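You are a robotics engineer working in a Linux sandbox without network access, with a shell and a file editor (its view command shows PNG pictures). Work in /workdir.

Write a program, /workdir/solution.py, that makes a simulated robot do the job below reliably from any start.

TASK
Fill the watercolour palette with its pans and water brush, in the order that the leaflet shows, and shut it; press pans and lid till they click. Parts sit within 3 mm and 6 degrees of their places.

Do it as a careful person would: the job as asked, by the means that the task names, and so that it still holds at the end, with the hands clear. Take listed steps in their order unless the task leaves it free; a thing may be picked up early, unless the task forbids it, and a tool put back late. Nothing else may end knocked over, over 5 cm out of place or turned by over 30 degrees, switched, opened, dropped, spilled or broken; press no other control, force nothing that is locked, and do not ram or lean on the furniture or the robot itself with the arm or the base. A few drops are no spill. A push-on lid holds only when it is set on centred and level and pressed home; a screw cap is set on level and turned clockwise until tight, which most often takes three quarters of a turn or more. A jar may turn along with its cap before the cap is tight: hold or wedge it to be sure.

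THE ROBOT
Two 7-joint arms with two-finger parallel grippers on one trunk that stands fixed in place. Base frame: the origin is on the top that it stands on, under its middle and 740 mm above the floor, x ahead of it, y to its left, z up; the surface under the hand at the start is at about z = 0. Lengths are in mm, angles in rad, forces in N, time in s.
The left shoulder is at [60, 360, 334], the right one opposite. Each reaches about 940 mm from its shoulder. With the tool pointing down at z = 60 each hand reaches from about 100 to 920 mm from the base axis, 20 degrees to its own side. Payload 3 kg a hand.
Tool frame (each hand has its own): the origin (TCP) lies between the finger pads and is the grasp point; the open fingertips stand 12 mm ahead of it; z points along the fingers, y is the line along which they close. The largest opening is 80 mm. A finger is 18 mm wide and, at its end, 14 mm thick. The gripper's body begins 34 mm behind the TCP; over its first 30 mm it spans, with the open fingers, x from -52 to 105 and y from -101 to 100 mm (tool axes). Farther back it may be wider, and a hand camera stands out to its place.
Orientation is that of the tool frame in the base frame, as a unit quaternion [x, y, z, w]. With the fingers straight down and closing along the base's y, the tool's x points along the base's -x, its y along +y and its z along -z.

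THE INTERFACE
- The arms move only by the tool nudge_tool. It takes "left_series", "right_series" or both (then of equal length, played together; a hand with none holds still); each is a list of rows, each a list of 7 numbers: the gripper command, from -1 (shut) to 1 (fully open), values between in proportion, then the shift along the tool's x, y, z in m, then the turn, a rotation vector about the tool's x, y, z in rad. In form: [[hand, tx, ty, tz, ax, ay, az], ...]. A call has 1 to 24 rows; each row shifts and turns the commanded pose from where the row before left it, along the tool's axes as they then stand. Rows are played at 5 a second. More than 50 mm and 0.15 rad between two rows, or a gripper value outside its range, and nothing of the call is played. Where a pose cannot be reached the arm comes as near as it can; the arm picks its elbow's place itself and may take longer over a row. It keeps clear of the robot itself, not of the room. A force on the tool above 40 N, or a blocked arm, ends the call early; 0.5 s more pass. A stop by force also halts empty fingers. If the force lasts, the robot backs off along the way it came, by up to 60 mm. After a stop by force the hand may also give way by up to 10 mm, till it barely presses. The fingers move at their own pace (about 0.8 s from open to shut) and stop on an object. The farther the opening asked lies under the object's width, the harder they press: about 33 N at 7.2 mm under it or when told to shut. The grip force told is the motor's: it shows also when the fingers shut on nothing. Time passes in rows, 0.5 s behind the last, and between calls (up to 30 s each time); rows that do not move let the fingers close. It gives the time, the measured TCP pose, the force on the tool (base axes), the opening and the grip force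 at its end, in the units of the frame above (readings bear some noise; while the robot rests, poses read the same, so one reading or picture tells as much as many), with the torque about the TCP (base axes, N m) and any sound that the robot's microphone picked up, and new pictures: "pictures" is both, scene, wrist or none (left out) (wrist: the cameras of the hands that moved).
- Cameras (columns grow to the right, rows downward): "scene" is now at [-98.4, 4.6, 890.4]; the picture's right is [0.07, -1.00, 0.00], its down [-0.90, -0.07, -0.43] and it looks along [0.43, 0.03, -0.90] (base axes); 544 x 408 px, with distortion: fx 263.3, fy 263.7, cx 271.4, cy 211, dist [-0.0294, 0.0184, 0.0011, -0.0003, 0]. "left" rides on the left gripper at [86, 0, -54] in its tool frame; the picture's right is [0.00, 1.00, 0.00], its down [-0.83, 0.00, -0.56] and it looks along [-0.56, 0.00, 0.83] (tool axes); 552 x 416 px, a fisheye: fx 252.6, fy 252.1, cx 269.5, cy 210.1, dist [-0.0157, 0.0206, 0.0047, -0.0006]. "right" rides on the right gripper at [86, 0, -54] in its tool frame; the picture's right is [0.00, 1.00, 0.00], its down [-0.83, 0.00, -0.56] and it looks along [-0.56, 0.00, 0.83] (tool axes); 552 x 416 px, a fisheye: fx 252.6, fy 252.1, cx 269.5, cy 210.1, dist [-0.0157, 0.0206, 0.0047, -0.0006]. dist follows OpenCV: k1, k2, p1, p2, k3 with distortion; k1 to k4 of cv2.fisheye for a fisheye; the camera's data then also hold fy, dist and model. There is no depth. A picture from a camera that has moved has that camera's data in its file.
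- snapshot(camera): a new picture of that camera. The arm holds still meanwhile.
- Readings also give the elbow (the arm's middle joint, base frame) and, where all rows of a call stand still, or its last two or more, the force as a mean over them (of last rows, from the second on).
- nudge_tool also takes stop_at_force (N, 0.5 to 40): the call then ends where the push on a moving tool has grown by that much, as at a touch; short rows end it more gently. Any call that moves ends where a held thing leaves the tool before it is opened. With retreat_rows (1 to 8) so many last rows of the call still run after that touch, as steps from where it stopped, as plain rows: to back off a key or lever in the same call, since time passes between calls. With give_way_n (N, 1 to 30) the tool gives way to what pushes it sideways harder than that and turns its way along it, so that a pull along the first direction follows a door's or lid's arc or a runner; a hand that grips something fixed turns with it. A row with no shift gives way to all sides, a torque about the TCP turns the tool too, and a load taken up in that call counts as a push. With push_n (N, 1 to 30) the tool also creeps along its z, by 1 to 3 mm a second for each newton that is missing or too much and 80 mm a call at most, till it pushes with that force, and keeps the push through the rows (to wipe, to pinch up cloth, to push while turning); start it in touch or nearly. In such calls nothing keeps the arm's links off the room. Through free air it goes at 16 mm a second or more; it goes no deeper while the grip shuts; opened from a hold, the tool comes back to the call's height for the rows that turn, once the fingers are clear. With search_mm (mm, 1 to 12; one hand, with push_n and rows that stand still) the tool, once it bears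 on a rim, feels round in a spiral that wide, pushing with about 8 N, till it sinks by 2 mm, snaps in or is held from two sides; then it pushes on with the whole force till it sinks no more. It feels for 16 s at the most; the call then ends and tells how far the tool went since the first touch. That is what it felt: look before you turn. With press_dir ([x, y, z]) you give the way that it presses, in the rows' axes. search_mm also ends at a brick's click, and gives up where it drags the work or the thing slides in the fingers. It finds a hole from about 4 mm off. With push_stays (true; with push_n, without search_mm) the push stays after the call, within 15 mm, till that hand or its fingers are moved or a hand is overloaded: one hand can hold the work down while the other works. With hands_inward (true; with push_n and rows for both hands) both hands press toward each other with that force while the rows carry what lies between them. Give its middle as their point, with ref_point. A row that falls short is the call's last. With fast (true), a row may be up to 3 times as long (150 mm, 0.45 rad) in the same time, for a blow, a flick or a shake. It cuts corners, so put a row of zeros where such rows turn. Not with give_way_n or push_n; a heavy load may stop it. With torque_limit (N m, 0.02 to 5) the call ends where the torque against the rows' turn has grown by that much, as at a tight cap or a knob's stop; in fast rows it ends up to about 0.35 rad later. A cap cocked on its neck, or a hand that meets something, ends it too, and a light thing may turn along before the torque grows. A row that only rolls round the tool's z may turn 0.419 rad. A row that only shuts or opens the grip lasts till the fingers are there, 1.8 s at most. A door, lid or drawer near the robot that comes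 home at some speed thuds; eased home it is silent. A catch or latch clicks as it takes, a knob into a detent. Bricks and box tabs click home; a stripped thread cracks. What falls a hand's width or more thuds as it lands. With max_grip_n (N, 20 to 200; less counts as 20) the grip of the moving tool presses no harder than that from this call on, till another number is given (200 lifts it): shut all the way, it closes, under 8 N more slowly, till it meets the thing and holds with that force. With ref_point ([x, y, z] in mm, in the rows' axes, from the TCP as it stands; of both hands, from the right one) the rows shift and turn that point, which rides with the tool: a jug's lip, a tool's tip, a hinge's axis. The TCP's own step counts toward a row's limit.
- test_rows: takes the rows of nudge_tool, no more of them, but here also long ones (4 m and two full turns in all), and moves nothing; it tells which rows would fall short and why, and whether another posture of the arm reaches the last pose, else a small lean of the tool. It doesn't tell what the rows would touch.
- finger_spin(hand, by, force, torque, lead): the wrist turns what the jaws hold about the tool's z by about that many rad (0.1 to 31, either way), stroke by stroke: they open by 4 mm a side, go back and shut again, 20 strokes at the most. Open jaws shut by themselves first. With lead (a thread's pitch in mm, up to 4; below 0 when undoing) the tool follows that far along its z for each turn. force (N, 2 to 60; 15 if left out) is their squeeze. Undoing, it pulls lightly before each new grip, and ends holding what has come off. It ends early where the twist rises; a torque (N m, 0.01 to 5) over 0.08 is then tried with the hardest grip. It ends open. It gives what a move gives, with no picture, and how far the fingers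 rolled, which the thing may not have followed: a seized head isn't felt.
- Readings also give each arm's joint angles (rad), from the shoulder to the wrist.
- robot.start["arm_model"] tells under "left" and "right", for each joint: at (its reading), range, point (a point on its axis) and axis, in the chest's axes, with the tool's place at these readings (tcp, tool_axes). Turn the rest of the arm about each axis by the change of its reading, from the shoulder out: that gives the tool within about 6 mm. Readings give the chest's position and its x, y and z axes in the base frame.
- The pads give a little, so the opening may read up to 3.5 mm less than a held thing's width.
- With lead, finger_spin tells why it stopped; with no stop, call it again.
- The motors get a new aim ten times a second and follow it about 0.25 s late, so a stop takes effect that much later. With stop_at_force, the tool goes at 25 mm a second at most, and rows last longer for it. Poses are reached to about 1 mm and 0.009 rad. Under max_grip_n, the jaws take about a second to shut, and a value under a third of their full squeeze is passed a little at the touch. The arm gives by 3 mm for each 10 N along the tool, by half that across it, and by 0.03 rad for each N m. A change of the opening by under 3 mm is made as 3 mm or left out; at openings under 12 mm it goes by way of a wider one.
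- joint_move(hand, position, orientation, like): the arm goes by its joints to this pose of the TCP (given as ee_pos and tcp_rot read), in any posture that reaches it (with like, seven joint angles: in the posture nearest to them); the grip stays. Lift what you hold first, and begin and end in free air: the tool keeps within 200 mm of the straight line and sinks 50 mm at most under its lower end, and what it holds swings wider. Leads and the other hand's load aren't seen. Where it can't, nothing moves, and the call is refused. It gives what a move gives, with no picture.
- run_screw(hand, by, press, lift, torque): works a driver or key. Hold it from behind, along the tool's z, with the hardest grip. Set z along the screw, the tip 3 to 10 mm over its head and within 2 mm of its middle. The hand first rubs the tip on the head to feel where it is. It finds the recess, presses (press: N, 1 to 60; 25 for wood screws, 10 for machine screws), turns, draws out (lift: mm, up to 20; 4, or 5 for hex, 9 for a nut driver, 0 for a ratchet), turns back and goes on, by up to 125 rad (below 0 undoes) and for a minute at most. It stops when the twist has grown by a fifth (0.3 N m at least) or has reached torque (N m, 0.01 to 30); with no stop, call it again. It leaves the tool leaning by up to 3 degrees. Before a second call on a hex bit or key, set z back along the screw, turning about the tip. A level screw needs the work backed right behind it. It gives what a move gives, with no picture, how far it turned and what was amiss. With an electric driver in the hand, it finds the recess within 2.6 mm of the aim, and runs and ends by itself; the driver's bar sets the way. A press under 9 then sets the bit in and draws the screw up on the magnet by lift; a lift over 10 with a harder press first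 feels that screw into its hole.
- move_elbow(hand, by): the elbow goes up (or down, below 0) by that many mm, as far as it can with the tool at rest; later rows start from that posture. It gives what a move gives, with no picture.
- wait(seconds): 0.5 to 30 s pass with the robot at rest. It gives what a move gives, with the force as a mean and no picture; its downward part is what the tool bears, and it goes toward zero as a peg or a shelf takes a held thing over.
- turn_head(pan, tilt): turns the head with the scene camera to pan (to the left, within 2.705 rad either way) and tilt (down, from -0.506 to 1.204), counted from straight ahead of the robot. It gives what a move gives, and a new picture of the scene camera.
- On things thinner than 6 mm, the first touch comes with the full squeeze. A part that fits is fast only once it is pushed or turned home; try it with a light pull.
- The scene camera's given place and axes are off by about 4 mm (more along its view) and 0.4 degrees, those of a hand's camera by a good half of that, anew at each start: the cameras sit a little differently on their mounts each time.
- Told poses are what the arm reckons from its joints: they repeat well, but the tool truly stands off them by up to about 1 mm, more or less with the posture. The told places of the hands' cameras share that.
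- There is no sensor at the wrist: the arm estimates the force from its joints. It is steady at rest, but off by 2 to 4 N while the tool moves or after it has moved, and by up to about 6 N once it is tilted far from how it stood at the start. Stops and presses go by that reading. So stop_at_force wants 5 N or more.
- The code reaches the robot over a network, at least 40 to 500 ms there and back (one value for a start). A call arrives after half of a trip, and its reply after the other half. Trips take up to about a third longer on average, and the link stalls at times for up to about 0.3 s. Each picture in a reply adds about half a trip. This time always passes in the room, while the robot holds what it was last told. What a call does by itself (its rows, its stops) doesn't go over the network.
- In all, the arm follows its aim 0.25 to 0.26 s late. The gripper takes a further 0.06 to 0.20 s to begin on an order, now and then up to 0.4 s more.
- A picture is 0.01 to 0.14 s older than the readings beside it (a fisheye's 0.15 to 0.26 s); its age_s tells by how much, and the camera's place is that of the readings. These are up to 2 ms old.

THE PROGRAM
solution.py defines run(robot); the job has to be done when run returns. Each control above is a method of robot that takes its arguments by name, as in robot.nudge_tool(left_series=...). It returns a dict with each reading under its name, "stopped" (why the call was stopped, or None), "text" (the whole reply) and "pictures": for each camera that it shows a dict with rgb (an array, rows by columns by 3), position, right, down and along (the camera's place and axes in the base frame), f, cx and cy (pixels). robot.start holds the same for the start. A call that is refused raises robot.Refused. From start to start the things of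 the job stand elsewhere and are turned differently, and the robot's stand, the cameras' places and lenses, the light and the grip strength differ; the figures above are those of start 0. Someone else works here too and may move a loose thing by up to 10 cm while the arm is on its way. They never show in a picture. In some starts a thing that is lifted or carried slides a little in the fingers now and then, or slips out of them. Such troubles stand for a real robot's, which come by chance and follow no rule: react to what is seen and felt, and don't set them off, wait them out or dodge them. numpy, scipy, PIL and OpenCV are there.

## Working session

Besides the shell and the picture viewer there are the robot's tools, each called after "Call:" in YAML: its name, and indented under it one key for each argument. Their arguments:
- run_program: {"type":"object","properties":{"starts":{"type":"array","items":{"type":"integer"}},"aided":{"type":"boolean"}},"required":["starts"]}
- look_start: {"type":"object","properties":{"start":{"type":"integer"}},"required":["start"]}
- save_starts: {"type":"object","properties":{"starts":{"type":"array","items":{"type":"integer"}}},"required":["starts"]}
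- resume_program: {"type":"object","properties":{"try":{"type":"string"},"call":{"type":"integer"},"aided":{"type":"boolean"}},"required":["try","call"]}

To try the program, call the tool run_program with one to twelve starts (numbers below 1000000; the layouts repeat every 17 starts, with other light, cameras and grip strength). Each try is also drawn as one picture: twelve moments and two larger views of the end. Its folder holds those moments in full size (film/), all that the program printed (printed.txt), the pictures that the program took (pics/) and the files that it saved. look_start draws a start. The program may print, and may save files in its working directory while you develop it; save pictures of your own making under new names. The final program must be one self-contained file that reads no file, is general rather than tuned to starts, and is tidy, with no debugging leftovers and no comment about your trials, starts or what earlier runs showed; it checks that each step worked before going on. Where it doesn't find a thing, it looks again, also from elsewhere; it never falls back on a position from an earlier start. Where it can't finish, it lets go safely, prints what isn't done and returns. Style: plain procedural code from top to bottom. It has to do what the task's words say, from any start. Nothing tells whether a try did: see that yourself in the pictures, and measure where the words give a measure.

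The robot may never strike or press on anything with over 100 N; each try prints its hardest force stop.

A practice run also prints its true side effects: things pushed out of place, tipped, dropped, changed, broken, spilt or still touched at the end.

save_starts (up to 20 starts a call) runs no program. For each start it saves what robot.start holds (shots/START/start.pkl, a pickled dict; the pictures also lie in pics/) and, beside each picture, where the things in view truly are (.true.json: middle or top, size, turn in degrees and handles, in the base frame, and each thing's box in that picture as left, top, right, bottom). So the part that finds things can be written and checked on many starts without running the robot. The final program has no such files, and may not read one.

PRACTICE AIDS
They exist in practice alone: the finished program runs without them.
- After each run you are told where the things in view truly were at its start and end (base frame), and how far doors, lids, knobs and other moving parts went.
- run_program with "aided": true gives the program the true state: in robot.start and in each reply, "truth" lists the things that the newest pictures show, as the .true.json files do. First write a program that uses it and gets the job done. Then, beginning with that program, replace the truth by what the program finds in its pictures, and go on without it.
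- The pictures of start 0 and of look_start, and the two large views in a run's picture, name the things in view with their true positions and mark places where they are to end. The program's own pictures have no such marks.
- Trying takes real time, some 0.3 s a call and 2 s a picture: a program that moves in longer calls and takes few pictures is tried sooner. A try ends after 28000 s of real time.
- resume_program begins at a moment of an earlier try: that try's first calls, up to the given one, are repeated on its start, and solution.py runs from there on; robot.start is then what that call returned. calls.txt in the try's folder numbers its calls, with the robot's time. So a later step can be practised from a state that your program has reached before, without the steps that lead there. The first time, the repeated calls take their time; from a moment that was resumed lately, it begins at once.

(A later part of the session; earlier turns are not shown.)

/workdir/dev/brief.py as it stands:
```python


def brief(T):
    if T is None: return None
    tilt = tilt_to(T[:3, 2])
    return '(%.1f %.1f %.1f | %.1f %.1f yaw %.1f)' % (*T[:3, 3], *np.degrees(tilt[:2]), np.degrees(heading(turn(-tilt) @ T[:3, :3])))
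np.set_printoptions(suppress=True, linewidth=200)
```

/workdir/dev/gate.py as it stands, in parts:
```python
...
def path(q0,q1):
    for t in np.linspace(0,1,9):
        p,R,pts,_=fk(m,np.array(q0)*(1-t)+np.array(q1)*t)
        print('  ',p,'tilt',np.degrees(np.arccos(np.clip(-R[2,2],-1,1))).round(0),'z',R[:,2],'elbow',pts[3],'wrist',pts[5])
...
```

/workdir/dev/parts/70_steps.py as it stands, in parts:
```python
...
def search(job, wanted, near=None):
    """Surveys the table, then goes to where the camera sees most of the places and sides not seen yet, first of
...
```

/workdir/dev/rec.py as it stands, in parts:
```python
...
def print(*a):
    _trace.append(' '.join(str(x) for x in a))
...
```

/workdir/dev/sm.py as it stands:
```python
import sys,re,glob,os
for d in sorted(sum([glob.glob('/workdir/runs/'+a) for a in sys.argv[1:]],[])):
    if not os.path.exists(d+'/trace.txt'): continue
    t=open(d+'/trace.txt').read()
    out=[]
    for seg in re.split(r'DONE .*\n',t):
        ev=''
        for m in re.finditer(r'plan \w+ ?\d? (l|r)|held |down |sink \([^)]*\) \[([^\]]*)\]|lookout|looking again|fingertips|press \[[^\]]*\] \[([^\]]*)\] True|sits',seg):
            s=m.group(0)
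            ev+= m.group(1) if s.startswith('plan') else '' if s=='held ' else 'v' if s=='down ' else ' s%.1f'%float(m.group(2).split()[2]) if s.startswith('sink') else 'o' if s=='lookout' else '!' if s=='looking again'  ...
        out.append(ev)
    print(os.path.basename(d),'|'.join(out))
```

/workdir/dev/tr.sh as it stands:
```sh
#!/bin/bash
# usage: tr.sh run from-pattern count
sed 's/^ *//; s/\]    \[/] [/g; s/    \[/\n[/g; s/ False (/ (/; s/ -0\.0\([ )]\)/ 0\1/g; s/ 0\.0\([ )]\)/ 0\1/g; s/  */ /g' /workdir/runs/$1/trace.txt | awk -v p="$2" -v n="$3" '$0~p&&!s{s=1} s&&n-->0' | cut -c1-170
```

```bash
cd /workdir/dev && python sm.py '026*'; echo; ./tr.sh 026_start5 'DONE pan 7' 90
```

```text
026_start0 r s1.2 c22|rvr s1.1 c16|r s1.1 c20|r s1.3 c20|r s1.0 c13|r s1.9 c21|r s1.2 c18|r|r c13|
026_start10 ol s0.8 c16|lvl s1.1 c18|lvl s1.3 c15|llvr s1.9 c14|lllvr s1.1 c17|lvr s1.7 c18|lvr s1.7 c20|r|r c12|
026_start11 ol s2.4F|lvl s1.2 c21|rvl s1.2 c19|lvr s1.7 c12|r s1.4 c18|lvr s1.2 c16|lvr s1.8 c22|r|rr c13|
026_start13 r s2.3 c20|r s1.6 c18|r!r s1.2 c20|r s1.5 c19|r s0.9 c19|r s1.0 c22|r s2.1 c20|r|r c10|
026_start14 l s2.5!vl s2.3 c10|lvl s0.8 c14|l s1.1 c20|lvr s1.0 c17|r s1.5 c18|r s1.4 c22|rllvr s1.7 c23|!r|r c12|
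026_start2 oor s1.9 c18|rorvrvr s1.5 c14|r s1.2 c13|rvr s1.5 c13|rvr s1.5 c17|r s1.9 c17|r s1.6 c19|r|r c12|
026_start5 rvl s1.3 c16|lvl s0.6 c17|l s1.4 c22|llvr s1.6 c14|rvr s1.6 c17|lvr s1.6 c24|lvr s1.3 c20|r!vr|r!rvr c14|
026_start6 oor s2.5 c18|lvr s1.4 c17|rvr s1.3 c18|rvr s1.3 c16|r s1.8 c18|r s1.3 c14|rorororororolvorvorvr s1.6 c18|r|r c14|
026_start7 r s1.8 c20|lvr s2.4 c17|rvr s1.9 c18|lvr s2.8 s5.3 s3.3 s6.1 s1.6 c13|r s1.3 c16|lvr s1.1 c18|r s2.0 c14|r|r!r c13|
026_start8 r s1.3 c16|rvr s1.2 c17|r s1.0 c18|r s1.2 c17|r s1.4 c17|rvr s1.2 c12|r s1.2 c16|r|r c10|

DONE pan 7 503.1
plan brush right 3.02 [430.29 408.83 35.25 0.42 -0.15 1.62] 30 [246.11 410.72 45.56 0.4 0.28 1.51] [pic 68 call 446] refit brush 0.81 (434.9 391.4 23.5 | 0 -0.0 yaw 0)
[pic 69 call 449] refit brush 0.69 (434.7 391.3 23.5 | 0 -0.0 yaw 0.1)
held brush 10.4 True (0.0 19.0 11.0 | -157.8 0 yaw 90.0)
[pic 70 call 454] grip brush 0.66 60 (0.2 -1.8 -0.2 | 0.7 0 yaw 0)
[pic 71 call 458] grip brush 0.62 56 (-0.1 -0.1 -0.9 | 2.3 0 yaw 0.1)
refit palette 0 False None
brush: the palette has been moved; looking again
down brush [432.83 412.8 34.8 0.34 -0.16 1.6 ] [pic 72 call 467] refit brush 0.73 (434.8 391.1 26.4 | 0 0.0 yaw 0.3)
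[pic 73 call 476] [pic 74 call 480] refit palette 0 True (257.5 392.8 11.0 | 0 -0.0 yaw 0.2)
refit lid 0.77 (356.4 391.4 15.5 | 0.1 -0.3 yaw 0.1)
refit brush 0 True (432.4 393.6 24.5 | 1.1 0 yaw 0.6)
plan brush right 4.12 [430.3 411.33 35.68 0.41 -0.16 1.61] 30 [243.65 410.81 44.98 0.4 0.28 1.51] [pic 75 call 486] refit brush 0.86 (434.9 392.5 23.7 | 0 -0.0 yaw 0.4)
[pic 76 call 489] refit brush 0.78 (434.9 392.4 23.9 | -0.1 0 yaw 0.3)
held brush 10.4 True (0.0 17.7 11.6 | -157.6 0 yaw 90.0)
[pic 77 call 494] grip brush 0.66 59 (-0.1 -1.4 1.3 | 1.6 0 yaw 0.4)
[pic 78 call 498] grip brush 0.71 65 (0.4 0.2 -0.4 | 2.6 0 yaw -0.4)
refit palette 0.67 (260.0 392.4 11.0 | -0.1 0.2 yaw 0.1)
[pic 79 call 501] grip brush 0.66 61 (0.1 -0.3 -0.1 | 1.4 0 yaw -0.1)
refit palette 0.67 (260.2 392.5 11.0 | 0 0.1 yaw 0.1)
[pic 80 call 504] grip brush 0.66 60 (-0.1 -0.2 -0.3 | 1.5 0 yaw 0.1)
refit palette 0.79 (260.3 392.7 11.1 | 0.1 0.1 yaw 0.2)
[pic 81 call 512] refit palette 0.77 (260.0 392.7 11.1 | 0.1 0.1 yaw 0.3)
refit brush 0.9 (243.7 394.4 18.3 | 0.1 0 yaw 0.5)
sits brush (0.7 1.8 0.2 | 0 -0.1 yaw 0.2)
DONE brush 583.0
plan lid right 3.04 [356.28 419.32 28.46 0.26 -0. 1.57] 80 [259.9 420.68 32.12 0.26 0. 1.58] [pic 82 call 519] refit palette 0.84 (259.9 393.6 9.8 | -0.1 0 yaw 0)
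[pic 83 call 523] refit lid 0.81 (358.9 390.6 14.8 | -0.1 0 yaw 0.1)
[pic 84 call 526] refit lid 0.77 (359.1 391.2 14.8 | -0.3 0 yaw 0.1)
held lid 59.6 True (-0.0 27.6 12.6 | -164.9 0 yaw 90.0)
[pic 85 call 531] grip lid 0.4 36 (0.2 0 -1.7 | -0.2 0 yaw 0.1)
lid: it slipped out of the fingers; looking again
[pic 86 call 542] [pic 87 call 546] refit palette 0.58 (257.9 393.0 10.7 | -0.1 -0.1 yaw 0)
refit lid 0 True (358.3 400.3 14.1 | 0.4 -3.3 yaw 1.1)
plan lid right 4.98 [357.9 383.2 26.03 0.14 -0.05 1.59] 80 None
[pic 88 call 551] refit lid 0.84 (359.8 399.0 14.4 | 0 0 yaw 0.8)
[pic 89 call 554] refit lid 0.78 (359.7 399.0 14.6 | -0.1 0.1 yaw 0.8)
held lid 59.6 True (-0.0 -16.9 11.7 | -172.6 0 yaw 90.0)
down lid [356.74 293.28 28.79 0.13 -0. 1.57] [pic 90 call 565] refit lid 0.73 (357.6 310.1 14.8 | -0.2 0 yaw -0.3)
plan lid right 1.43 [357.58 310.12 25.79 -0. 0. 1.57] 80 [259.86 393.64 28.78 -0. 0. 1.57] [pic 91 call 571] refit palette 0.84 (259.9 392.7 11.0 | 0 0.2 yaw 0)
[pic 92 call 575] refit lid 0.9 (357.7 310.6 14.8 | -0.1 0 yaw -0.4)
[pic 93 call 578] refit lid 0.85 (357.6 310.7 14.9 | -0.2 0 yaw -0.5)
held lid 59.6 True (-0.0 0.1 11.4 | 180.0 0 yaw 90.0)
[pic 94 call 583] grip lid 0.72 112 (0.2 0.4 0.6 | -0.1 0 yaw 0.2)
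[pic 95 call 587] grip lid 0.77 116 (-0.0 0 -0.1 | 0 0 yaw 0.1)
[pic 96 call 590] grip lid 0.87 130 (-0.0 0 0.1 | 0.2 0 yaw 0)
hook [ 5.33 -5.51 14.12 0.03 0.08 0. ] [-0.343 -0.274 0.526 0.001 -0.003 -0. ] [-1.3 1.5 0.2] hook [ 5.33 -5.51 14.12 0.03 0.08 0. ] [ 0.557 0.126 -0.974 0.001 -0.003 -0.
press [259.0, 394.2, 31.0] [-2. 1.1 1.8] False
press [259.1, 394.3, 30.7] [-2.4 1.1 4. ] False
press [259.2, 394.3, 30.7] [-2.4 0.8 4.8] False
press [259.3, 394.4, 30.5] [-3.4 -2.1 8.4] False
press [259.3, 394.5, 30.5] [-3.6 -3. 10.3] False
press [259.3, 394.5, 30.4] [-2.3 -1.8 11.2] False
press [259.2, 394.2, 29.7] [-2.9 -5.4 14.4] True
[pic 97 call 617] refit lid 0.79 (259.3 395.4 18.4 | -0.1 0 yaw -0.1)
sits lid (0.4 -0.2 -0.6 | -0.2 -0.2 yaw -0.1)
DONE lid 678.4
The palette is filled and shut.
```

```bash
cd /workdir/dev && cat calls.py rl.py lib.py t12.py; python calls.py 026_start5 526 538
```

```text
import sys; from rl import *
from scipy.spatial.transform import Rotation
L=log(sys.argv[1]); a,b=int(sys.argv[2]),int(sys.argv[3])
for i in range(a,b):
    n,kw,r=L[i]
    if isinstance(r,str): print(i,n,'REFUSED',r[:150]); continue
    if n=='nudge_tool':
        h='left' if 'left_series' in kw else 'right'; rows=np.array(kw[h+'_series'])
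        print(i,h[0],len(rows),'g%.0f'%((rows[-1,0]+1)*40),(rows[:,1:4].sum(0)*1000).round(1),{k:v for k,v in kw.items() if 'series' not in k} or '','->',r[h+'_ee_pos'],'F',r[h+'_force'],'w',r[h+'_gripper_width'],'j',np.round(r[h+'_joint angles'],2).tolist() if len(sys.argv)>4 else '',(r['stopped'] or '')[:90],'SNAP' if 'snap' in r['text'] else '')
    else: print(i,n, r['text'][:200] if n=='test_rows' and 'short' in r['text'] else '')
import pickle,numpy as np
from view import sheet,bright
np.set_printoptions(precision=2,suppress=True,linewidth=170)
def log(run): return pickle.load(open(f'/workdir/runs/{run}/rec.pkl','rb'))
def shots(run):
    L=log(run); out=[]; last=L[0][2]
    for i,(n,kw,r) in enumerate(L):
        if isinstance(r,str): continue
        if 'left_ee_pos' in r: last=r
        if i and r.get('pictures'):
            for h,c in r['pictures'].items():
                c=dict(c); c.update(hand=h,reading=last,truth=r.get('truth'),call=i); out.append(c)
    return out
def show(cs,out='/tmp/a.png',cols=3,scale=1): sheet([bright(c['rgb'][::-1,::-1]) for c in cs],out,cols,scale)
import glob
_src=''.join(open(f).read() for f in sorted(glob.glob('/workdir/dev/parts/*.py'))+['/workdir/dev/brief.py'])
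exec(compile(_src,'/tmp/all.py','exec')); open('/tmp/all.py','w').write(_src)
from rl import *
from PIL import Image
def dev(c):
    r=c['reading']; h=c['hand']
    return develop(c,r[h+'_gripper_width'])
def views(run): return [dev(c) for c in shots(run) if c['hand']!='scene']
def truths(vs):
    T={}
    for v in vs:
        for t in v['truth'] or []: T[(t['name'],tuple(t['centre']))]=t
    return list(T.values())
def ruled(im,xs,ys,g=10):
    im=np.ascontiguousarray(bright(im))
    for i in range(1,len(xs)):
        if xs[i]//g!=xs[i-1]//g: cv2.line(im,(0,i),(8,i),(0,255,0)); cv2.putText(im,str(int(round(xs[i]))),(10,i+4),0,0.35,(0,255,0))
    for i in range(1,len(ys)):
        if ys[i]//g!=ys[i-1]//g: cv2.line(im,(i,0),(i,8),(0,255,0)); cv2.putText(im,str(int(round(ys[i]))),(i-8,18),0,0.35,(0,255,0))
    return im
def old(f):
    import view as V
    c,s,r=V.load(f); c=dict(c); c.update(hand='right',reading=s,truth=r.get('truth')); return dev(c)
def overlay(v,T,model,reach=1,margin=2.0,blockers=(),zoom=4,pad=25,box=None):
    sm=model(apply(np.linalg.inv(T),v['eye'])); e=find_edges(v,T,sm,reach,blockers,margin)
    im=(255*np.clip(v['rgb']/np.percentile(v['rgb'],98),0,1)**0.75).astype(np.uint8)
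    im=cv2.resize(im,None,fx=zoom,fy=zoom,interpolation=cv2.INTER_CUBIC)
    px=project(v,apply(T,sm[:,:3]))
    if e is not None:
        for p,c in zip(e[1],e[4]): cv2.circle(im,tuple(((p+0.5)*zoom-0.5).round().astype(int)),2 if zoom>2 else 1,(255,0,0) if c>0.06 else (0,0,255),-1)
        for p in project(v,apply(T,e[0])): cv2.circle(im,tuple(((p+0.5)*zoom-0.5).round().astype(int)),1,(0,255,0),-1)
    lo=np.maximum((px.min(0)-pad)*zoom,0).astype(int); hi=((px.max(0)+pad)*zoom).astype(int)
    if box: c=(px.mean(0)*zoom).astype(int); lo=np.maximum(c-np.array(box)//2,0); hi=lo+box
    return im[lo[1]:hi[1],lo[0]:hi[0]][::-1,::-1]
def corrected(v,m): return moved_view(v,frame(v['tool'][:3,:3]@m))
def cviews(run):
    vs=views(run); out={}
    for h in ('left','right'):
        ms=[m for m in (mount_error(v) for v in [v for v in vs if v['hand']==h and v['opening']>79][:4]) if m is not None]
        out[h]=np.median(ms,0) if ms else np.zeros(3)
    return [corrected(v,out[v['hand']]) for v in vs]
HUES=dict(zip(PANS,np.radians([50,24,1,-27,-93,-145,121])))
def newjob(**k):
    return SimpleNamespace(**dict(dict(arm=RIGHT,opening=OPEN,leaflet=None,board=None,hues=HUES,barrel_first=True,rests=[],held=None,done=[],tried=[],regrips=0,drift=np.zeros(3),places=dict.fromkeys(['palette','lid','brush',*PANS])),**k))
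from lib import *
import sys
run=sys.argv[1]; ids=[int(a) for a in sys.argv[2:]]
vs=cviews(run)
ims=[]
for i in ids:
    v=vs[i]; im=(255*np.clip(v['rgb']/np.percentile(v['rgb'],98),0,1)**0.75).astype(np.uint8).copy()
    for t in v['truth'] or []:
        if 'pan' in t['name']:
            p=project(v,np.array(t['centre'],float)+[0,0,5.7]); cv2.circle(im,tuple(p.round().astype(int)),2,(0,255,0),-1)
            if np.linalg.norm(np.array(t['centre'])-v['tool'][:3,3])<120: print(i,t['name'],t['centre'],t.get('turn'),t.get('size'))
    print(i,v['hand'],v['tool'][:3,3].round(1),v.get('age_s'))
    ims.append(im[::-1,::-1])
while len(ims)%2: ims.append(0*ims[0])
Image.fromarray(np.vstack([np.hstack(ims[k:k+2]) for k in range(0,len(ims),2)])).save('/tmp/o.png')
526 snapshot 
527 r 1 g80 [-1.   0.1 25.3] {'stop_at_force': 12} -> [358.1, 418.4, 28.3] F [-0.4, 2.5, 0.5] w 79.9 j   
528 r 1 g0 [-0.  0.  0.]  -> [358.6, 418.0, 27.9] F [-1.6, 1.4, 0.6] w 59.6 j   
529 r 2 g0 [ -8.6  -0.  -32.3]  -> [358.5, 418.6, 61.0] F [-2.4, 1.3, -2.1] w 59.9 j   
530 wait 
531 snapshot 
532 test_rows 
533 r 6 g0 [-1.5 98.5 -1.3]  -> [359.0, 419.0, 61.6] F [-2.3, 1.8, -2.2] w 0.0 j  stopped in row 1 (right hand): the held thing left the tool; the commanded pose is now the 
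534 r 1 g9 [-0.  0. -0.]  -> [359.0, 419.0, 61.6] F [-2.2, 1.8, -2.3] w 10.0 j   
535 r 2 g9 [-2.   0.  -7.7]  -> [358.7, 418.9, 69.4] F [-1.5, 2.7, -1.5] w 10.0 j   
536 test_rows 
537 r 16 g80 [ 148.8 -233.7 -404.4]  -> [429.9, 68.0, 430.0] F [-0.7, 0.6, -1.0] w 79.9 j   
```

```bash
cd /workdir/dev && ./tr.sh 026_start7 'DONE brush' 30; echo ------; ./tr.sh 026_start7 'DONE pan 3' 60
```

```text
DONE brush 516.4
plan lid right 0.2 [357.52 289.71 26.15 0.01 -0.03 1.57] 80 [259.7 291.9 30.67 -0. 0. 1.57] [pic 72 call 452] refit palette 0.85 (259.9 292.6 10.9 | -0.1 0 yaw 0)
[pic 73 call 456] refit lid 1.0 (359.4 290.3 15.4 | -0.1 0 yaw -0.1)
[pic 74 call 459] refit lid 0.92 (359.4 290.4 15.3 | -0.1 0 yaw -0.1)
held lid 59.4 True (-0.0 0.6 10.9 | -180.0 0 yaw 90.0)
[pic 75 call 464] grip lid 0.29 33 (0.2 3.7 0.6 | -0.2 0 yaw 0)
lid: lid does not show where it was gripped; looking again
[pic 76 call 474] [pic 77 call 478] [pic 78 call 482] refit palette 0.59 (258.5 292.5 11.3 | -0.2 -0.1 yaw 0.1)
refit lid 0 True (363.4 290.2 15.1 | 0.4 -1.9 yaw 0.2)
plan lid right 0.71 [363.01 290.11 26.1 0.01 -0.03 1.57] 80 [259.92 292.61 29.95 -0. -0. 1.57] [pic 79 call 488] refit palette 0.83 (259.9 292.4 11.1 | 0 0.1 yaw 0)
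[pic 80 call 492] refit lid 0.98 (364.6 289.7 15.3 | -0.1 0 yaw 0)
[pic 81 call 495] refit lid 0.91 (364.6 290.0 15.3 | -0.1 0 yaw -0.1)
held lid 59.4 True (-0.0 0.2 10.1 | 179.7 0 yaw 90.0)
[pic 82 call 500] grip lid 0.84 122 (0.0 0 0.1 | -0.1 0 yaw -0.1)
[pic 83 call 504] grip lid 0.93 135 (0.0 0 0.0 | 0.1 0 yaw 0)
[pic 84 call 507] grip lid 0.89 135 (-0.0 0 -2.7 | -0.3 0 yaw 0)
hook [ 5.45 5.56 14.12 -0.03 0.08 0. ] [ 0.036 -0.235 0.329 0.002 0.002 0.003] [-0.3 -0.2 0.4] hook [ 5.45 5.56 14.12 -0.03 0.08 0. ] [ 0.236 0.265 -1.271 0.002 0.002 0. 
press [259.5, 290.2, 32.7] [ 2.7 -1.6 6.4] False
press [259.5, 290.3, 32.7] [ 1.8 -1. 8. ] False
press [259.5, 290.4, 32.5] [ 1. -3.6 12.8] False
press [259.7, 290.5, 31.7] [ 1.9 -1.1 12.6] True
[pic 85 call 528] refit lid 0.87 (260.9 290.4 18.6 | -0.1 0 yaw -1.0)
sits lid (1.9 0.4 -0.5 | -0.1 -0.1 yaw -1.0)
DONE lid 599.9
The palette is filled and shut.
------
DONE pan 3 221.7
plan pan 4 left 7.62 [204.45 432.94 18.03 -0.09 0.81 0.03] 45 None
[pic 31 call 198] refit pan 4 0.92 (208.0 432.6 10.2 | 1.8 -30.6 yaw -85.8)
[pic 32 call 201] refit pan 4 0.92 (208.3 432.5 11.0 | 2.0 -31.0 yaw -85.9)
held pan 4 29.5 (-0.0 1.0 8.0 | 105.6 0 yaw 90.0)
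down pan 4 [277.78 151.41 23.85 0.92 0. -1.57] [pic 33 call 213] refit pan 4 0.94 (276.8 149.6 12.1 | 0 0 yaw -177.7)
plan pan 4 right 1.68 [276.75 151.57 25.63 -0.39 -0.02 1.61] 45 [267.37 292.49 31.94 -0.39 0. 1.57] [pic 34 call 223] refit pan 4 1.0 (276.9 150.4 12.1 | 0 0.0 yaw -178.3
[pic 35 call 226] refit pan 4 1.0 (276.8 150.5 12.2 | 0 0 yaw -178.0)
held pan 4 29.0 True (0.0 -2.3 12.8 | -157.7 0 yaw -90.0)
[pic 36 call 231] grip pan 4 0.95 38 (0.0 0.1 0 | -0.1 0 yaw 0)
[pic 37 call 235] grip pan 4 1.0 40 (-0.0 0.7 -1.6 | 0.1 0 yaw 0)
refit palette 0.8 (259.6 290.6 11.4 | 0.1 0 yaw 0)
[pic 38 call 238] grip pan 4 1.0 40 (0.0 -0.1 0 | 0 0 yaw 0)
refit palette 0.79 (259.6 290.6 11.0 | 0.1 -0.1 yaw 0)
sink (0, 0, 0) [ 0.063 -0.539 2.766 0.005 -0. -0.001] [-1.1, -3.8, 5.7] [pic 39 call 244] grip pan 4 1.0 40 (0.0 0.6 1.3 | -0.1 0 yaw 0)
refit palette 0.74 (259.6 290.9 11.0 | 0.3 -0.2 yaw 0)
sink (0, 0, 0) [ 0.358 -0.584 5.307 -0.002 0.003 0. ] [-3.3, -11.7, 11.0] [pic 40 call 250] grip pan 4 1.0 40 (-0.0 -0.4 -0.9 | 0 0.0 yaw 0)
refit palette 0.79 (259.4 291.5 10.4 | 0.2 -0.1 yaw 0)
sink (0, 1, 0) [ 0.479 0.345 3.279 -0.006 0.004 -0.001] [-0.1, -1.5, 5.5] [pic 41 call 256] grip pan 4 1.0 40 (0.0 0.3 0.5 | 0 0 yaw 0)
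refit palette 0.78 (259.7 291.5 10.8 | 0.4 -0.2 yaw 0)
sink (0, -1, 0) [ 0.464 0.077 6.148 -0.002 0.001 0. ] [-3.3, -6.6, 14.9] [pic 42 call 262] grip pan 4 1.0 40 (-0.0 -1.2 -2.2 | 0 0 yaw 0)
refit palette 0.79 (259.8 291.8 11.2 | 0.3 -0.2 yaw 0)
sink (0.8, 0, 0) [ 0.566 0.008 1.563 0.006 0.003 -0.001] [-1.2, -2.0, 3.9] press [268.0, 293.6, 35.4] [-1.1 -2.2 5.7] False
press [267.9, 293.7, 35.3] [ 0. -2.6 7.3] False
press [268.0, 293.6, 35.2] [-1.3 -2.3 10.5] False
press [267.7, 293.3, 34.0] [-1. -3.1 13.4] True
[pic 43 call 277] refit palette 0.76 (259.8 291.5 11.6 | 0.2 0 yaw 0.1)
refit pan 4 1.0 (267.5 291.5 19.0 | 0 0.0 yaw -179.9)
sits pan 4 (-0.0 0 0.5 | -0.2 0 yaw -180.0)
DONE pan 4 321.2
plan pan 5 right 1.46 [221.07 114.57 25.63 -0.34 -0.19 2.07] 45 [267.6 268.43 32.01 -0.39 0. 1.57] [pic 44 call 283] refit pan 5 0.99 (223.3 113.7 12.0 | 0 -0.0 yaw 28.5)
[pic 45 call 286] refit pan 5 0.79 (223.2 114.0 12.1 | 0 -0.0 yaw 28.7)
held pan 5 29.0 True (0.0 2.0 13.2 | 157.7 0 yaw 90.0)
[pic 46 call 291] grip pan 5 1.0 40 (0.0 0 0 | 0 0.0 yaw 0)
[pic 47 call 295] grip pan 5 1.0 40 (-0.0 -0.1 0 | 0 -0.0 yaw 0)
refit palette 0.81 (259.6 292.0 11.3 | 0.1 0 yaw 0.1)
[pic 48 call 298] grip pan 5 1.0 40 (-0.0 0.1 0 | 0 0 yaw 0)
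refit palette 0.84 (259.6 291.9 10.8 | 0.1 0 yaw 0)
sink (0, 0, 0) [-0.49 0.29 1.29 -0.004 0.002 -0.007] [-1.5, -2.5, 3.2] press [267.8, 269.0, 32.6] [-1.6 -4.1 5.4] False
press [267.9, 269.0, 32.6] [-2.5 -2.7 7.1] False
press [268.0, 269.1, 32.5] [-2.9 -4.2 9.1] False
press [268.0, 269.1, 32.4] [-2. -5.1 13.4] False
press [267.9, 268.5, 31.6] [-1.5 -7.4 16. ] True
[pic 49 call 314] refit palette 0.77 (259.9 292.1 11.9 | 0.2 0 yaw 0)
refit pan 5 0.93 (266.8 266.8 19.4 | 0 0 yaw -1.6)
sits pan 5 (-1.0 -0.2 0.6 | -0.2 0 yaw -1.6)
DONE pan 5 360.5
plan pan 6 left 4.1 [354.84 531.77 17.52 -0.26 0.04 1.42] 34 None
[pic 50 call 322] refit pan 6 0.92 (357.5 530.6 10.2 | -15.0 -0.7 yaw 81.3)
[pic 51 call 325] refit pan 6 0.92 (357.4 530.5 10.4 | -14.6 -0.2 yaw 81.4)
held pan 6 18.0 (0.2 0 7.2 | 120.7 -133.1 yaw 84.3)
down pan 6 [257.99 109.29 20.35 0. -0. 0. ] [pic 52 call 337] refit pan 6 0.94 (256.9 108.4 12.1 | 0 0 yaw -0.1)
plan pan 6 right 1.24 [256.86 110.35 25.99 -0.52 0. 1.57] 45 [267.74 243.98 32.62 -0.52 -0. 1.57] [pic 53 call 346] refit pan 6 1.0 (257.0 109.3 12.1 | 0 0 yaw 0.2)
[pic 54 call 349] refit pan 6 1.0 (256.9 109.2 12.0 | 0 0 yaw -0.3)
held pan 6 29.0 True (0.0 2.0 13.7 | 150.2 0 yaw 90.0)
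[pic 55 call 354] grip pan 6 1.0 40 (0.0 -0.1 0 | 0 0 yaw 0)
[pic 56 call 358] grip pan 6 1.0 40 (-0.0 0.1 0 | -0.1 0 yaw 0)
refit palette 0.85 (259.8 292.4 11.2 | 0 0 yaw 0)
[pic 57 call 361] grip pan 6 1.0 40 (-0.0 0 0 | 0 -0.0 yaw 0)
refit palette 0.79 (259.8 292.4 11.3 | 0 0.0 yaw 0)
```

```bash
cd /workdir/dev && python sm.py '020*' '021*' | tr '|' '\n' | grep -E 's[0-9.]+ s|s2\.[3-9]|s[3-9]|F'; echo; ./tr.sh 026_start14 'plan pan 1' 40; ./tr.sh 026_start11 'plan pan 1' 32
```

```text
r s3.4 c9
020_start13 r s2.4 c23
r s5.8 s6.0 s6.1 s5.9 s3.3 c8
r s3.8 c9
r s3.5 c16
rr s5.2F
r s3.5 c10
rvr s1.1F
r!r s3.7 c10
r s3.4 c9
rr s5.8 s5.5 s4.8r!orrvl!r s3.8 c15
lv!lvr!F c19
r s5.7 s4.8Fr!oooor!ooooooooorrvl!rvr!oooooooo!oo!oo!oo!ooolro!o!ooooooorooooooo!oo!o!o!ooorv!r
r s3.8 c11
r s2.8 c10
r s6.8 s3.6 c12
r s2.9 c12
r s5.9 s1.7 c19
r s5.5 s2.1 c20
r s4.0 s3.8 s3.8 s2.1 c11
r s4.3 c16
r s3.6 c10
lvr s2.3 c15
r s6.2 s5.4Fr!o!orrv!rvl!r s6.2 s4.6Fr!rvl!r s4.1 c13

plan pan 1 left 2.55 [398.61 216.47 26.02 0.63 0.19 -1.27] 45 [266.16 466.62 31.68 -0.66 0. 1.57] [pic 6 call 36] refit pan 1 1.0 (399.0 218.9 12.1 | 0 -0.0 yaw 17.0)
[pic 7 call 39] refit pan 1 1.0 (398.9 218.9 12.1 | 0 -0.0 yaw 16.9)
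held pan 1 29.0 True (0.0 -2.1 14.3 | -142.5 0 yaw -90.0)
[pic 8 call 44] grip pan 1 1.0 40 (0.0 -0.5 0 | -0.1 0 yaw 0)
[pic 9 call 49] grip pan 1 1.0 40 (0.0 0 0 | 0 -0.0 yaw 0)
refit palette 0.78 (258.5 389.8 13.2 | 0 0.3 yaw -0.3)
[pic 10 call 52] grip pan 1 1.0 40 (0.0 0 0 | 0 -0.0 yaw 0)
refit palette 0.77 (258.7 389.9 12.8 | -0.2 0.2 yaw -0.3)
sink (0, 0, 0) [-0.286 -0.824 2.537 -0.005 -0.003 0.003] [-1.9, 1.7, 10.5] [pic 11 call 58] grip pan 1 1.0 40 (0.1 0.5 2.1 | 0 -0.0 yaw 0)
refit palette 0.71 (258.8 390.1 12.6 | -0.2 0.2 yaw -0.3)
pan 1: pan 1 did not sink into its well; looking again
down pan 1 [257.96 531.09 25.18 -0.65 0. 1.57] [pic 12 call 68] refit pan 1 1.0 (258.3 529.2 12.0 | 0 -0.0 yaw 179.1)
[pic 13 call 77] [pic 14 call 81] refit palette 0.74 (258.2 389.7 11.0 | 0 0.3 yaw 0.1)
refit lid 0.92 (357.8 389.4 15.4 | 0.1 -0.3 yaw 0.1)
refit brush 0.82 (445.8 399.2 11.6 | 0 0 yaw -0.2)
refit pan 1 0 True (257.3 529.0 12.0 | 0 0 yaw -0.9)
refit pan 2 0.99 (323.0 527.6 12.0 | 0 0 yaw -83.9)
refit pan 3 0.99 (394.8 552.4 12.0 | 0 0 yaw 28.2)
refit pan 4 1.0 (225.0 591.8 12.0 | 0 -0.0 yaw -68.7)
refit pan 5 0.99 (308.0 171.8 12.0 | 0 0 yaw 115.0)
refit pan 6 1.0 (251.1 256.6 12.0 | 0 -0.0 yaw -131.6)
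refit pan 7 0.83 (474.1 375.3 9.7 | -0.3 15.0 yaw 29.6)
plan pan 1 left 2.5 [257.28 531.04 26.03 -0.66 0.01 1.56] 45 [267.04 467.09 33.29 -0.66 0.01 1.57] [pic 15 call 90] refit pan 1 1.0 (258.0 528.7 12.1 | 0 -0.0 yaw -1.4)
[pic 16 call 93] refit pan 1 1.0 (258.2 529.0 12.2 | 0 0 yaw -1.2)
held pan 1 29.0 True (0.0 2.4 14.1 | 142.5 0 yaw 90.0)
[pic 17 call 98] grip pan 1 1.0 40 (0.0 0.6 0 | 0 0 yaw 0)
[pic 18 call 102] grip pan 1 1.0 40 (-0.0 0 -0.0 | 0 -0.0 yaw 0)
refit palette 0.76 (258.7 389.8 13.0 | -0.1 0.2 yaw -0.3)
[pic 19 call 105] grip pan 1 1.0 40 (-0.0 0 0 | 0 -0.0 yaw 0)
refit palette 0.76 (258.7 389.7 12.7 | -0.1 0.3 yaw -0.3)
sink (0, 0, 0) [ 0.396 -0.489 2.336 -0.011 -0.005 0.004] [1.7, -1.1, 10.2] press [268.3, 466.1, 35.2] [ 1.7 -1.2 12.3] False
press [268.5, 466.3, 34.8] [-1.1 -0.3 17.3] False
press [268.0, 467.4, 31.7] [-1.2 2.3 9.8] True
[pic 20 call 119] refit palette 0.74 (258.6 388.0 13.2 | 0 0.2 yaw -0.3)
refit pan 1 0.6 (267.1 462.9 20.7 | 0 0 yaw -0.2)
sits pan 1 (0.2 -0.1 0.5 | 0 -0.2 yaw 0.2)
DONE pan 1 128.7
plan pan 2 left 6.01 [324.99 527.85 21.1 -0.01 0.13 0.11] 45 None
[pic 21 call 124] refit pan 2 1.0 (323.6 527.8 12.0 | 0 0 yaw -85.4)
[pic 22 call 127] refit pan 2 1.0 (323.8 527.8 12.2 | 0 0 yaw -85.2)
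plan pan 1 left 2.54 [218.32 173.18 26.03 0.63 -0.18 -1.84] 45 [267.93 465.96 31.64 -0.65 0. 1.57] [pic 8 call 46] refit pan 1 1.0 (219.8 175.7 12.1 | 0 0 yaw 164.5)
[pic 9 call 49] refit pan 1 1.0 (219.7 175.5 12.2 | 0 0 yaw 164.4)
held pan 1 29.1 True (-0.0 2.8 14.2 | 142.4 0 yaw 90.0)
[pic 10 call 54] grip pan 1 1.0 40 (0.0 0.3 0 | 0.1 0 yaw 0)
[pic 11 call 59] grip pan 1 1.0 40 (0.0 0 0 | 0.1 0 yaw 0)
refit palette 0.79 (261.2 389.9 12.1 | 0.1 0.1 yaw -0.1)
[pic 12 call 62] grip pan 1 1.0 40 (0.0 0 0.0 | 0.1 0 yaw 0)
refit palette 0.68 (261.1 389.9 11.8 | -0.1 0 yaw 0)
sink (0, 0, 0) [ 0.558 -0.997 2.428 -0.008 0.006 -0.007] [-2.9, -1.3, 11.1] press [268.7, 466.4, 34.7] [-3.1 -2.7 15.8] False
press [268.7, 466.6, 34.5] [-4.3 -3.4 23.8] False
press [268.8, 467.8, 31.2] [-4.4 0.1 18.9] False
press [268.8, 467.8, 31.0] [-5.4 -1.3 28.4] False
[pic 13 call 77] refit palette 0.76 (261.6 389.7 12.0 | 0 0.2 yaw -0.2)
refit pan 1 0.6 (269.9 464.7 19.5 | 0 0.0 yaw -1.2)
sits pan 1 (0.1 0.1 0.6 | 0 -0.1 yaw -1.0)
fingertips -0.16045480587663263
DONE pan 1 114.4
plan pan 2 left 6.69 [479.63 415.78 20.07 -0.07 0.16 0.33] 45 None
[pic 14 call 87] refit pan 2 0.92 (475.5 414.7 10.5 | -9.4 31.4 yaw 108.6)
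[pic 15 call 90] refit pan 2 0.92 (475.3 414.5 11.1 | -10.0 31.1 yaw 108.8)
held pan 2 29.1 (0.0 2.2 10.5 | 157.2 0 yaw -90.0)
down pan 2 [260.05 530.61 23.52 -0.39 0. -1.58] [pic 16 call 101] refit pan 2 1.0 (259.4 527.0 12.1 | 0 0 yaw -0.7)
plan pan 2 left 3.09 [259.38 529. 25.93 -0.78 0.01 1.56] 45 [269.72 441.67 32.76 -0.79 0.01 1.57] [pic 17 call 108] refit pan 2 1.0 (259.2 527.1 12.1 | 0 0 yaw -0.5)
[pic 18 call 111] refit pan 2 1.0 (259.3 527.3 12.2 | 0 -0.0 yaw 0.1)
held pan 2 29.1 True (0.0 2.4 14.1 | 135.0 0 yaw 90.0)
[pic 19 call 116] grip pan 2 0.92 37 (0.0 0.4 0 | 0 0.0 yaw 0)
[pic 20 call 120] grip pan 2 1.0 40 (0.0 0 0 | 0 0.0 yaw 0)
refit palette 0.77 (261.9 390.4 12.2 | 0 -0.0 yaw -0.3)
[pic 21 call 123] grip pan 2 1.0 40 (0.0 0 0.0 | 0 0.0 yaw 0)
refit palette 0.69 (261.4 390.0 11.6 | -0.1 0 yaw -0.2)
sink (0, 0, 0) [ 0.082 0.064 1.188 0.007 0.002 -0.004] [-1.4, -1.0, 2.1] press [268.9, 442.0, 33.0] [-2.1 -1.3 5.8] False
press [268.9, 442.1, 32.9] [-1.8 -1.9 11.5] False
```

```bash
cd /workdir/dev && cat > t27.py <<'E'
import re,glob,numpy as np,os,sys
rows=[]
for d in sorted(sum([glob.glob('/workdir/runs/'+a) for a in sys.argv[1:]],[])):
    if not os.path.exists(d+'/trace.txt'): continue
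    t=open(d+'/trace.txt').read()
    for seg in re.split(r'(?=plan )',t):
        m=re.match(r'plan pan (\d) (\w+) [\d.]+ \[([^\]]*)\] \d+ \[([^\]]*)\]',seg)
        if not m or seg.count('sink (')!=1: continue
        h=re.search(r'held pan \d [\d.]+ True \(([^|]*)\|',seg)
        pre=seg[:seg.index('sink (')]
        slides=[abs(float(g.split()[2])) for g in re.findall(r'grip pan \d [\d.]+ \d+ \(([^|]*)\|',pre)]
        pal=re.findall(r'refit palette [\d.]+ \w+ \(([^|]*)\|',pre)
        s=re.search(r'sink \([^)]*\) \[([^\]]*)\] \[([^\]]*)\]',seg)
        pr=re.findall(r'press \[([^\]]*)\] \[([^\]]*)\] (\w+)',seg)
        if not(h and pal and pr) or max(slides)>0.5 or pr[-1][2]!='True': continue
        f=lambda s:np.array(s.replace(',',' ').split(),float)
        home=f(m.group(4)); g=f(h.group(1)); p=f(pal[-1]); e=f(s.group(1)); F=f(s.group(2)); p0=f(pr[0][0]); p1=f(pr[-1][0]); F1=f(pr[-1][1])
        rows.append((os.path.basename(d),m.group(2)[0],int(m.group(1)),home[3],p[2]-11,p1[2]-g[2]-18,e[0],e[1],e[2],F[2],p0[2]-p1[2],p1[1]-p0[1]))
import itertools
for k,grp in itertools.groupby(sorted(rows,key=lambda r:(r[0],r[1])),key=lambda r:(r[0],r[1])):
    a=np.array([r[3:] for r in grp]); print(k,len(a),'lean %.2f palz %.1f(%.1f) clickz %.1f(%.1f) ex %.2f ey %.2f gap %.1f F %.1f drop %.1f'%(a[:,0].mean(),a[:,1].mean(),a[:,1].std(),a[:,2].mean(),a[:,2].std(),a[:,3].mean(),a[:,4].mean(),a[:,5].mean(),a[:,6].mean(),a[:,7].max()))
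a=np.array([r[3:] for r in rows]); print(len(a),'corr palz/clickz',np.corrcoef(a[:,1],a[:,2])[0,1],np.polyfit(a[:,1],a[:,2],1),'std',a[:,1].std(),a[:,2].std(), 'palz/ey',np.polyfit(a[:,1],a[:,4],1),np.corrcoef(a[:,1],a[:,4])[0,1])
E
python t27.py '021*' '026*'; grep -h mount ../runs/026*/trace.txt | head -30
```

```text
('021_start1', 'l') 1 lean 0.53 palz 1.0(0.0) clickz 0.0(0.0) ex 0.10 ey -0.23 gap 0.8 F 5.6 drop 1.1
('021_start1', 'r') 6 lean -0.46 palz -0.2(0.3) clickz 0.6(0.3) ex -0.19 ey 0.35 gap 1.5 F 3.8 drop 1.3
('021_start10', 'l') 3 lean -0.74 palz 0.7(0.1) clickz -0.1(0.1) ex -0.08 ey -0.23 gap 0.9 F 0.4 drop 1.3
('021_start10', 'r') 4 lean -0.09 palz 0.3(0.3) clickz 0.7(0.3) ex -0.19 ey 0.14 gap 1.3 F 3.5 drop 1.2
('021_start11', 'l') 3 lean -0.74 palz 0.8(0.1) clickz 0.0(0.2) ex 0.36 ey 0.13 gap 1.1 F 2.7 drop 1.1
('021_start11', 'r') 3 lean -0.04 palz -0.5(0.3) clickz 0.7(0.5) ex -0.14 ey 0.04 gap 1.7 F 4.6 drop 1.1
('021_start14', 'l') 3 lean -0.74 palz 1.7(0.1) clickz -0.1(0.2) ex 0.01 ey 0.23 gap 0.6 F 1.9 drop 1.3
('021_start14', 'r') 4 lean -0.10 palz -0.3(0.1) clickz 0.3(0.1) ex -0.15 ey -0.06 gap 1.7 F 3.3 drop 1.4
('021_start17', 'r') 7 lean -0.43 palz -0.1(0.4) clickz 0.4(0.3) ex -0.22 ey 0.19 gap 1.3 F 0.3 drop 1.3
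('021_start2', 'r') 7 lean -0.51 palz -0.1(0.3) clickz 0.7(0.1) ex -0.15 ey -0.02 gap 1.6 F 2.0 drop 1.2
('021_start3', 'r') 7 lean -0.52 palz 0.4(0.2) clickz 0.5(0.3) ex -0.15 ey 0.07 gap 1.2 F 1.3 drop 1.6
('021_start4', 'r') 4 lean -0.52 palz -0.4(0.2) clickz 0.4(0.0) ex -0.05 ey 0.27 gap 1.5 F 4.4 drop 1.3
('021_start6', 'r') 7 lean -0.52 palz -0.6(0.3) clickz 0.4(0.2) ex 0.02 ey 0.21 gap 1.8 F 5.0 drop 1.4
('021_start7', 'r') 7 lean -0.32 palz -0.0(0.5) clickz 0.6(0.7) ex -0.12 ey -0.03 gap 1.6 F 3.0 drop 1.4
('026_start0', 'r') 7 lean -0.37 palz 0.2(0.2) clickz 0.7(0.1) ex -0.01 ey 0.07 gap 1.3 F 3.0 drop 1.3
('026_start10', 'l') 3 lean -0.74 palz 0.7(0.0) clickz -0.1(0.1) ex 0.24 ey 0.16 gap 1.0 F 2.9 drop 1.2
('026_start10', 'r') 4 lean -0.10 palz 0.1(0.1) clickz 0.6(0.1) ex -0.20 ey 0.09 gap 1.6 F 2.7 drop 1.4
('026_start11', 'l') 2 lean -0.79 palz 0.5(0.1) clickz -0.1(0.2) ex 0.16 ey 0.10 gap 1.2 F 2.8 drop 1.2
('026_start11', 'r') 4 lean -0.09 palz -0.5(0.2) clickz 0.3(0.1) ex -0.02 ey -0.09 gap 1.5 F 1.7 drop 1.1
('026_start13', 'r') 7 lean -0.32 palz -0.4(0.4) clickz 0.7(0.6) ex 0.03 ey 0.11 gap 1.5 F 5.3 drop 1.3
('026_start14', 'l') 3 lean -0.75 palz 1.7(0.0) clickz -0.3(0.1) ex 0.10 ey 0.02 gap 1.4 F 3.8 drop 3.5
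('026_start14', 'r') 4 lean -0.10 palz -0.2(0.1) clickz 0.2(0.3) ex 0.19 ey 0.04 gap 1.4 F 4.0 drop 1.2
('026_start2', 'r') 7 lean -0.52 palz -0.2(0.2) clickz 0.7(0.1) ex -0.18 ey 0.29 gap 1.6 F 2.8 drop 1.4
('026_start5', 'l') 3 lean -0.74 palz 0.5(0.0) clickz 0.0(0.2) ex 0.22 ey 0.14 gap 1.1 F 3.6 drop 1.3
('026_start5', 'r') 3 lean -0.13 palz -0.4(0.1) clickz 0.2(0.2) ex 0.04 ey 0.34 gap 1.5 F 2.5 drop 1.4
('026_start6', 'r') 7 lean -0.52 palz -0.4(0.3) clickz 0.5(0.3) ex 0.04 ey 0.08 gap 1.6 F 3.1 drop 1.3
('026_start7', 'r') 5 lean -0.34 palz -0.1(0.3) clickz 0.6(0.3) ex 0.05 ey -0.02 gap 1.6 F 2.9 drop 1.2
('026_start8', 'r') 7 lean -0.37 palz 0.1(0.3) clickz 0.6(0.2) ex -0.05 ey 0.01 gap 1.2 F 0.9 drop 1.4
132 corr palz/clickz -0.3144876510057548 [-0.22240142  0.44419762] std 0.5752888841925264 0.4068365212276195 palz/ey [-0.04900385  0.09839255] -0.09729084308961225
mount right [ 0.37120732 -0.2367801  -2.98526804] 0 0
mount right [ 4.45353765 -1.87631857 -4.35874576] 0 0
mount left [ 2.72401186  1.50323973 -0.37484606] 0 0
mount right [-0.62230172  2.20520511  0.94140233] 0 0
mount left [ 1.33487896  0.12576068 -5.70003993] 0 0
mount right [ 1.10401619  1.7820726  -2.92836973] 0 0
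mount right [-0.33572458  1.69241016 -5.90919153] 0 0
mount left [ 2.31273999  3.01937667 -6.11677059] 0 0
mount right [ 0.29222204 -0.2836719  -0.89688589] 0 0
mount right [-1.9337468   0.3209738  -2.38165471] 0 0
mount left [-0.05068955 -1.49893131 -1.823751  ] 0 0
mount right [ 1.68112126  0.76299854 -1.87953589] 0 0
mount left [ 1.05571006  1.27828018 -4.15604586] 0 0
mount right [-1.07364932  0.23122432 -3.60517418] 0 0
mount left [ 1.10324877  1.02019529 -3.59690994] 0 0
mount right [ 1.88984328 -0.59282759 -2.3345076 ] 0 0
```

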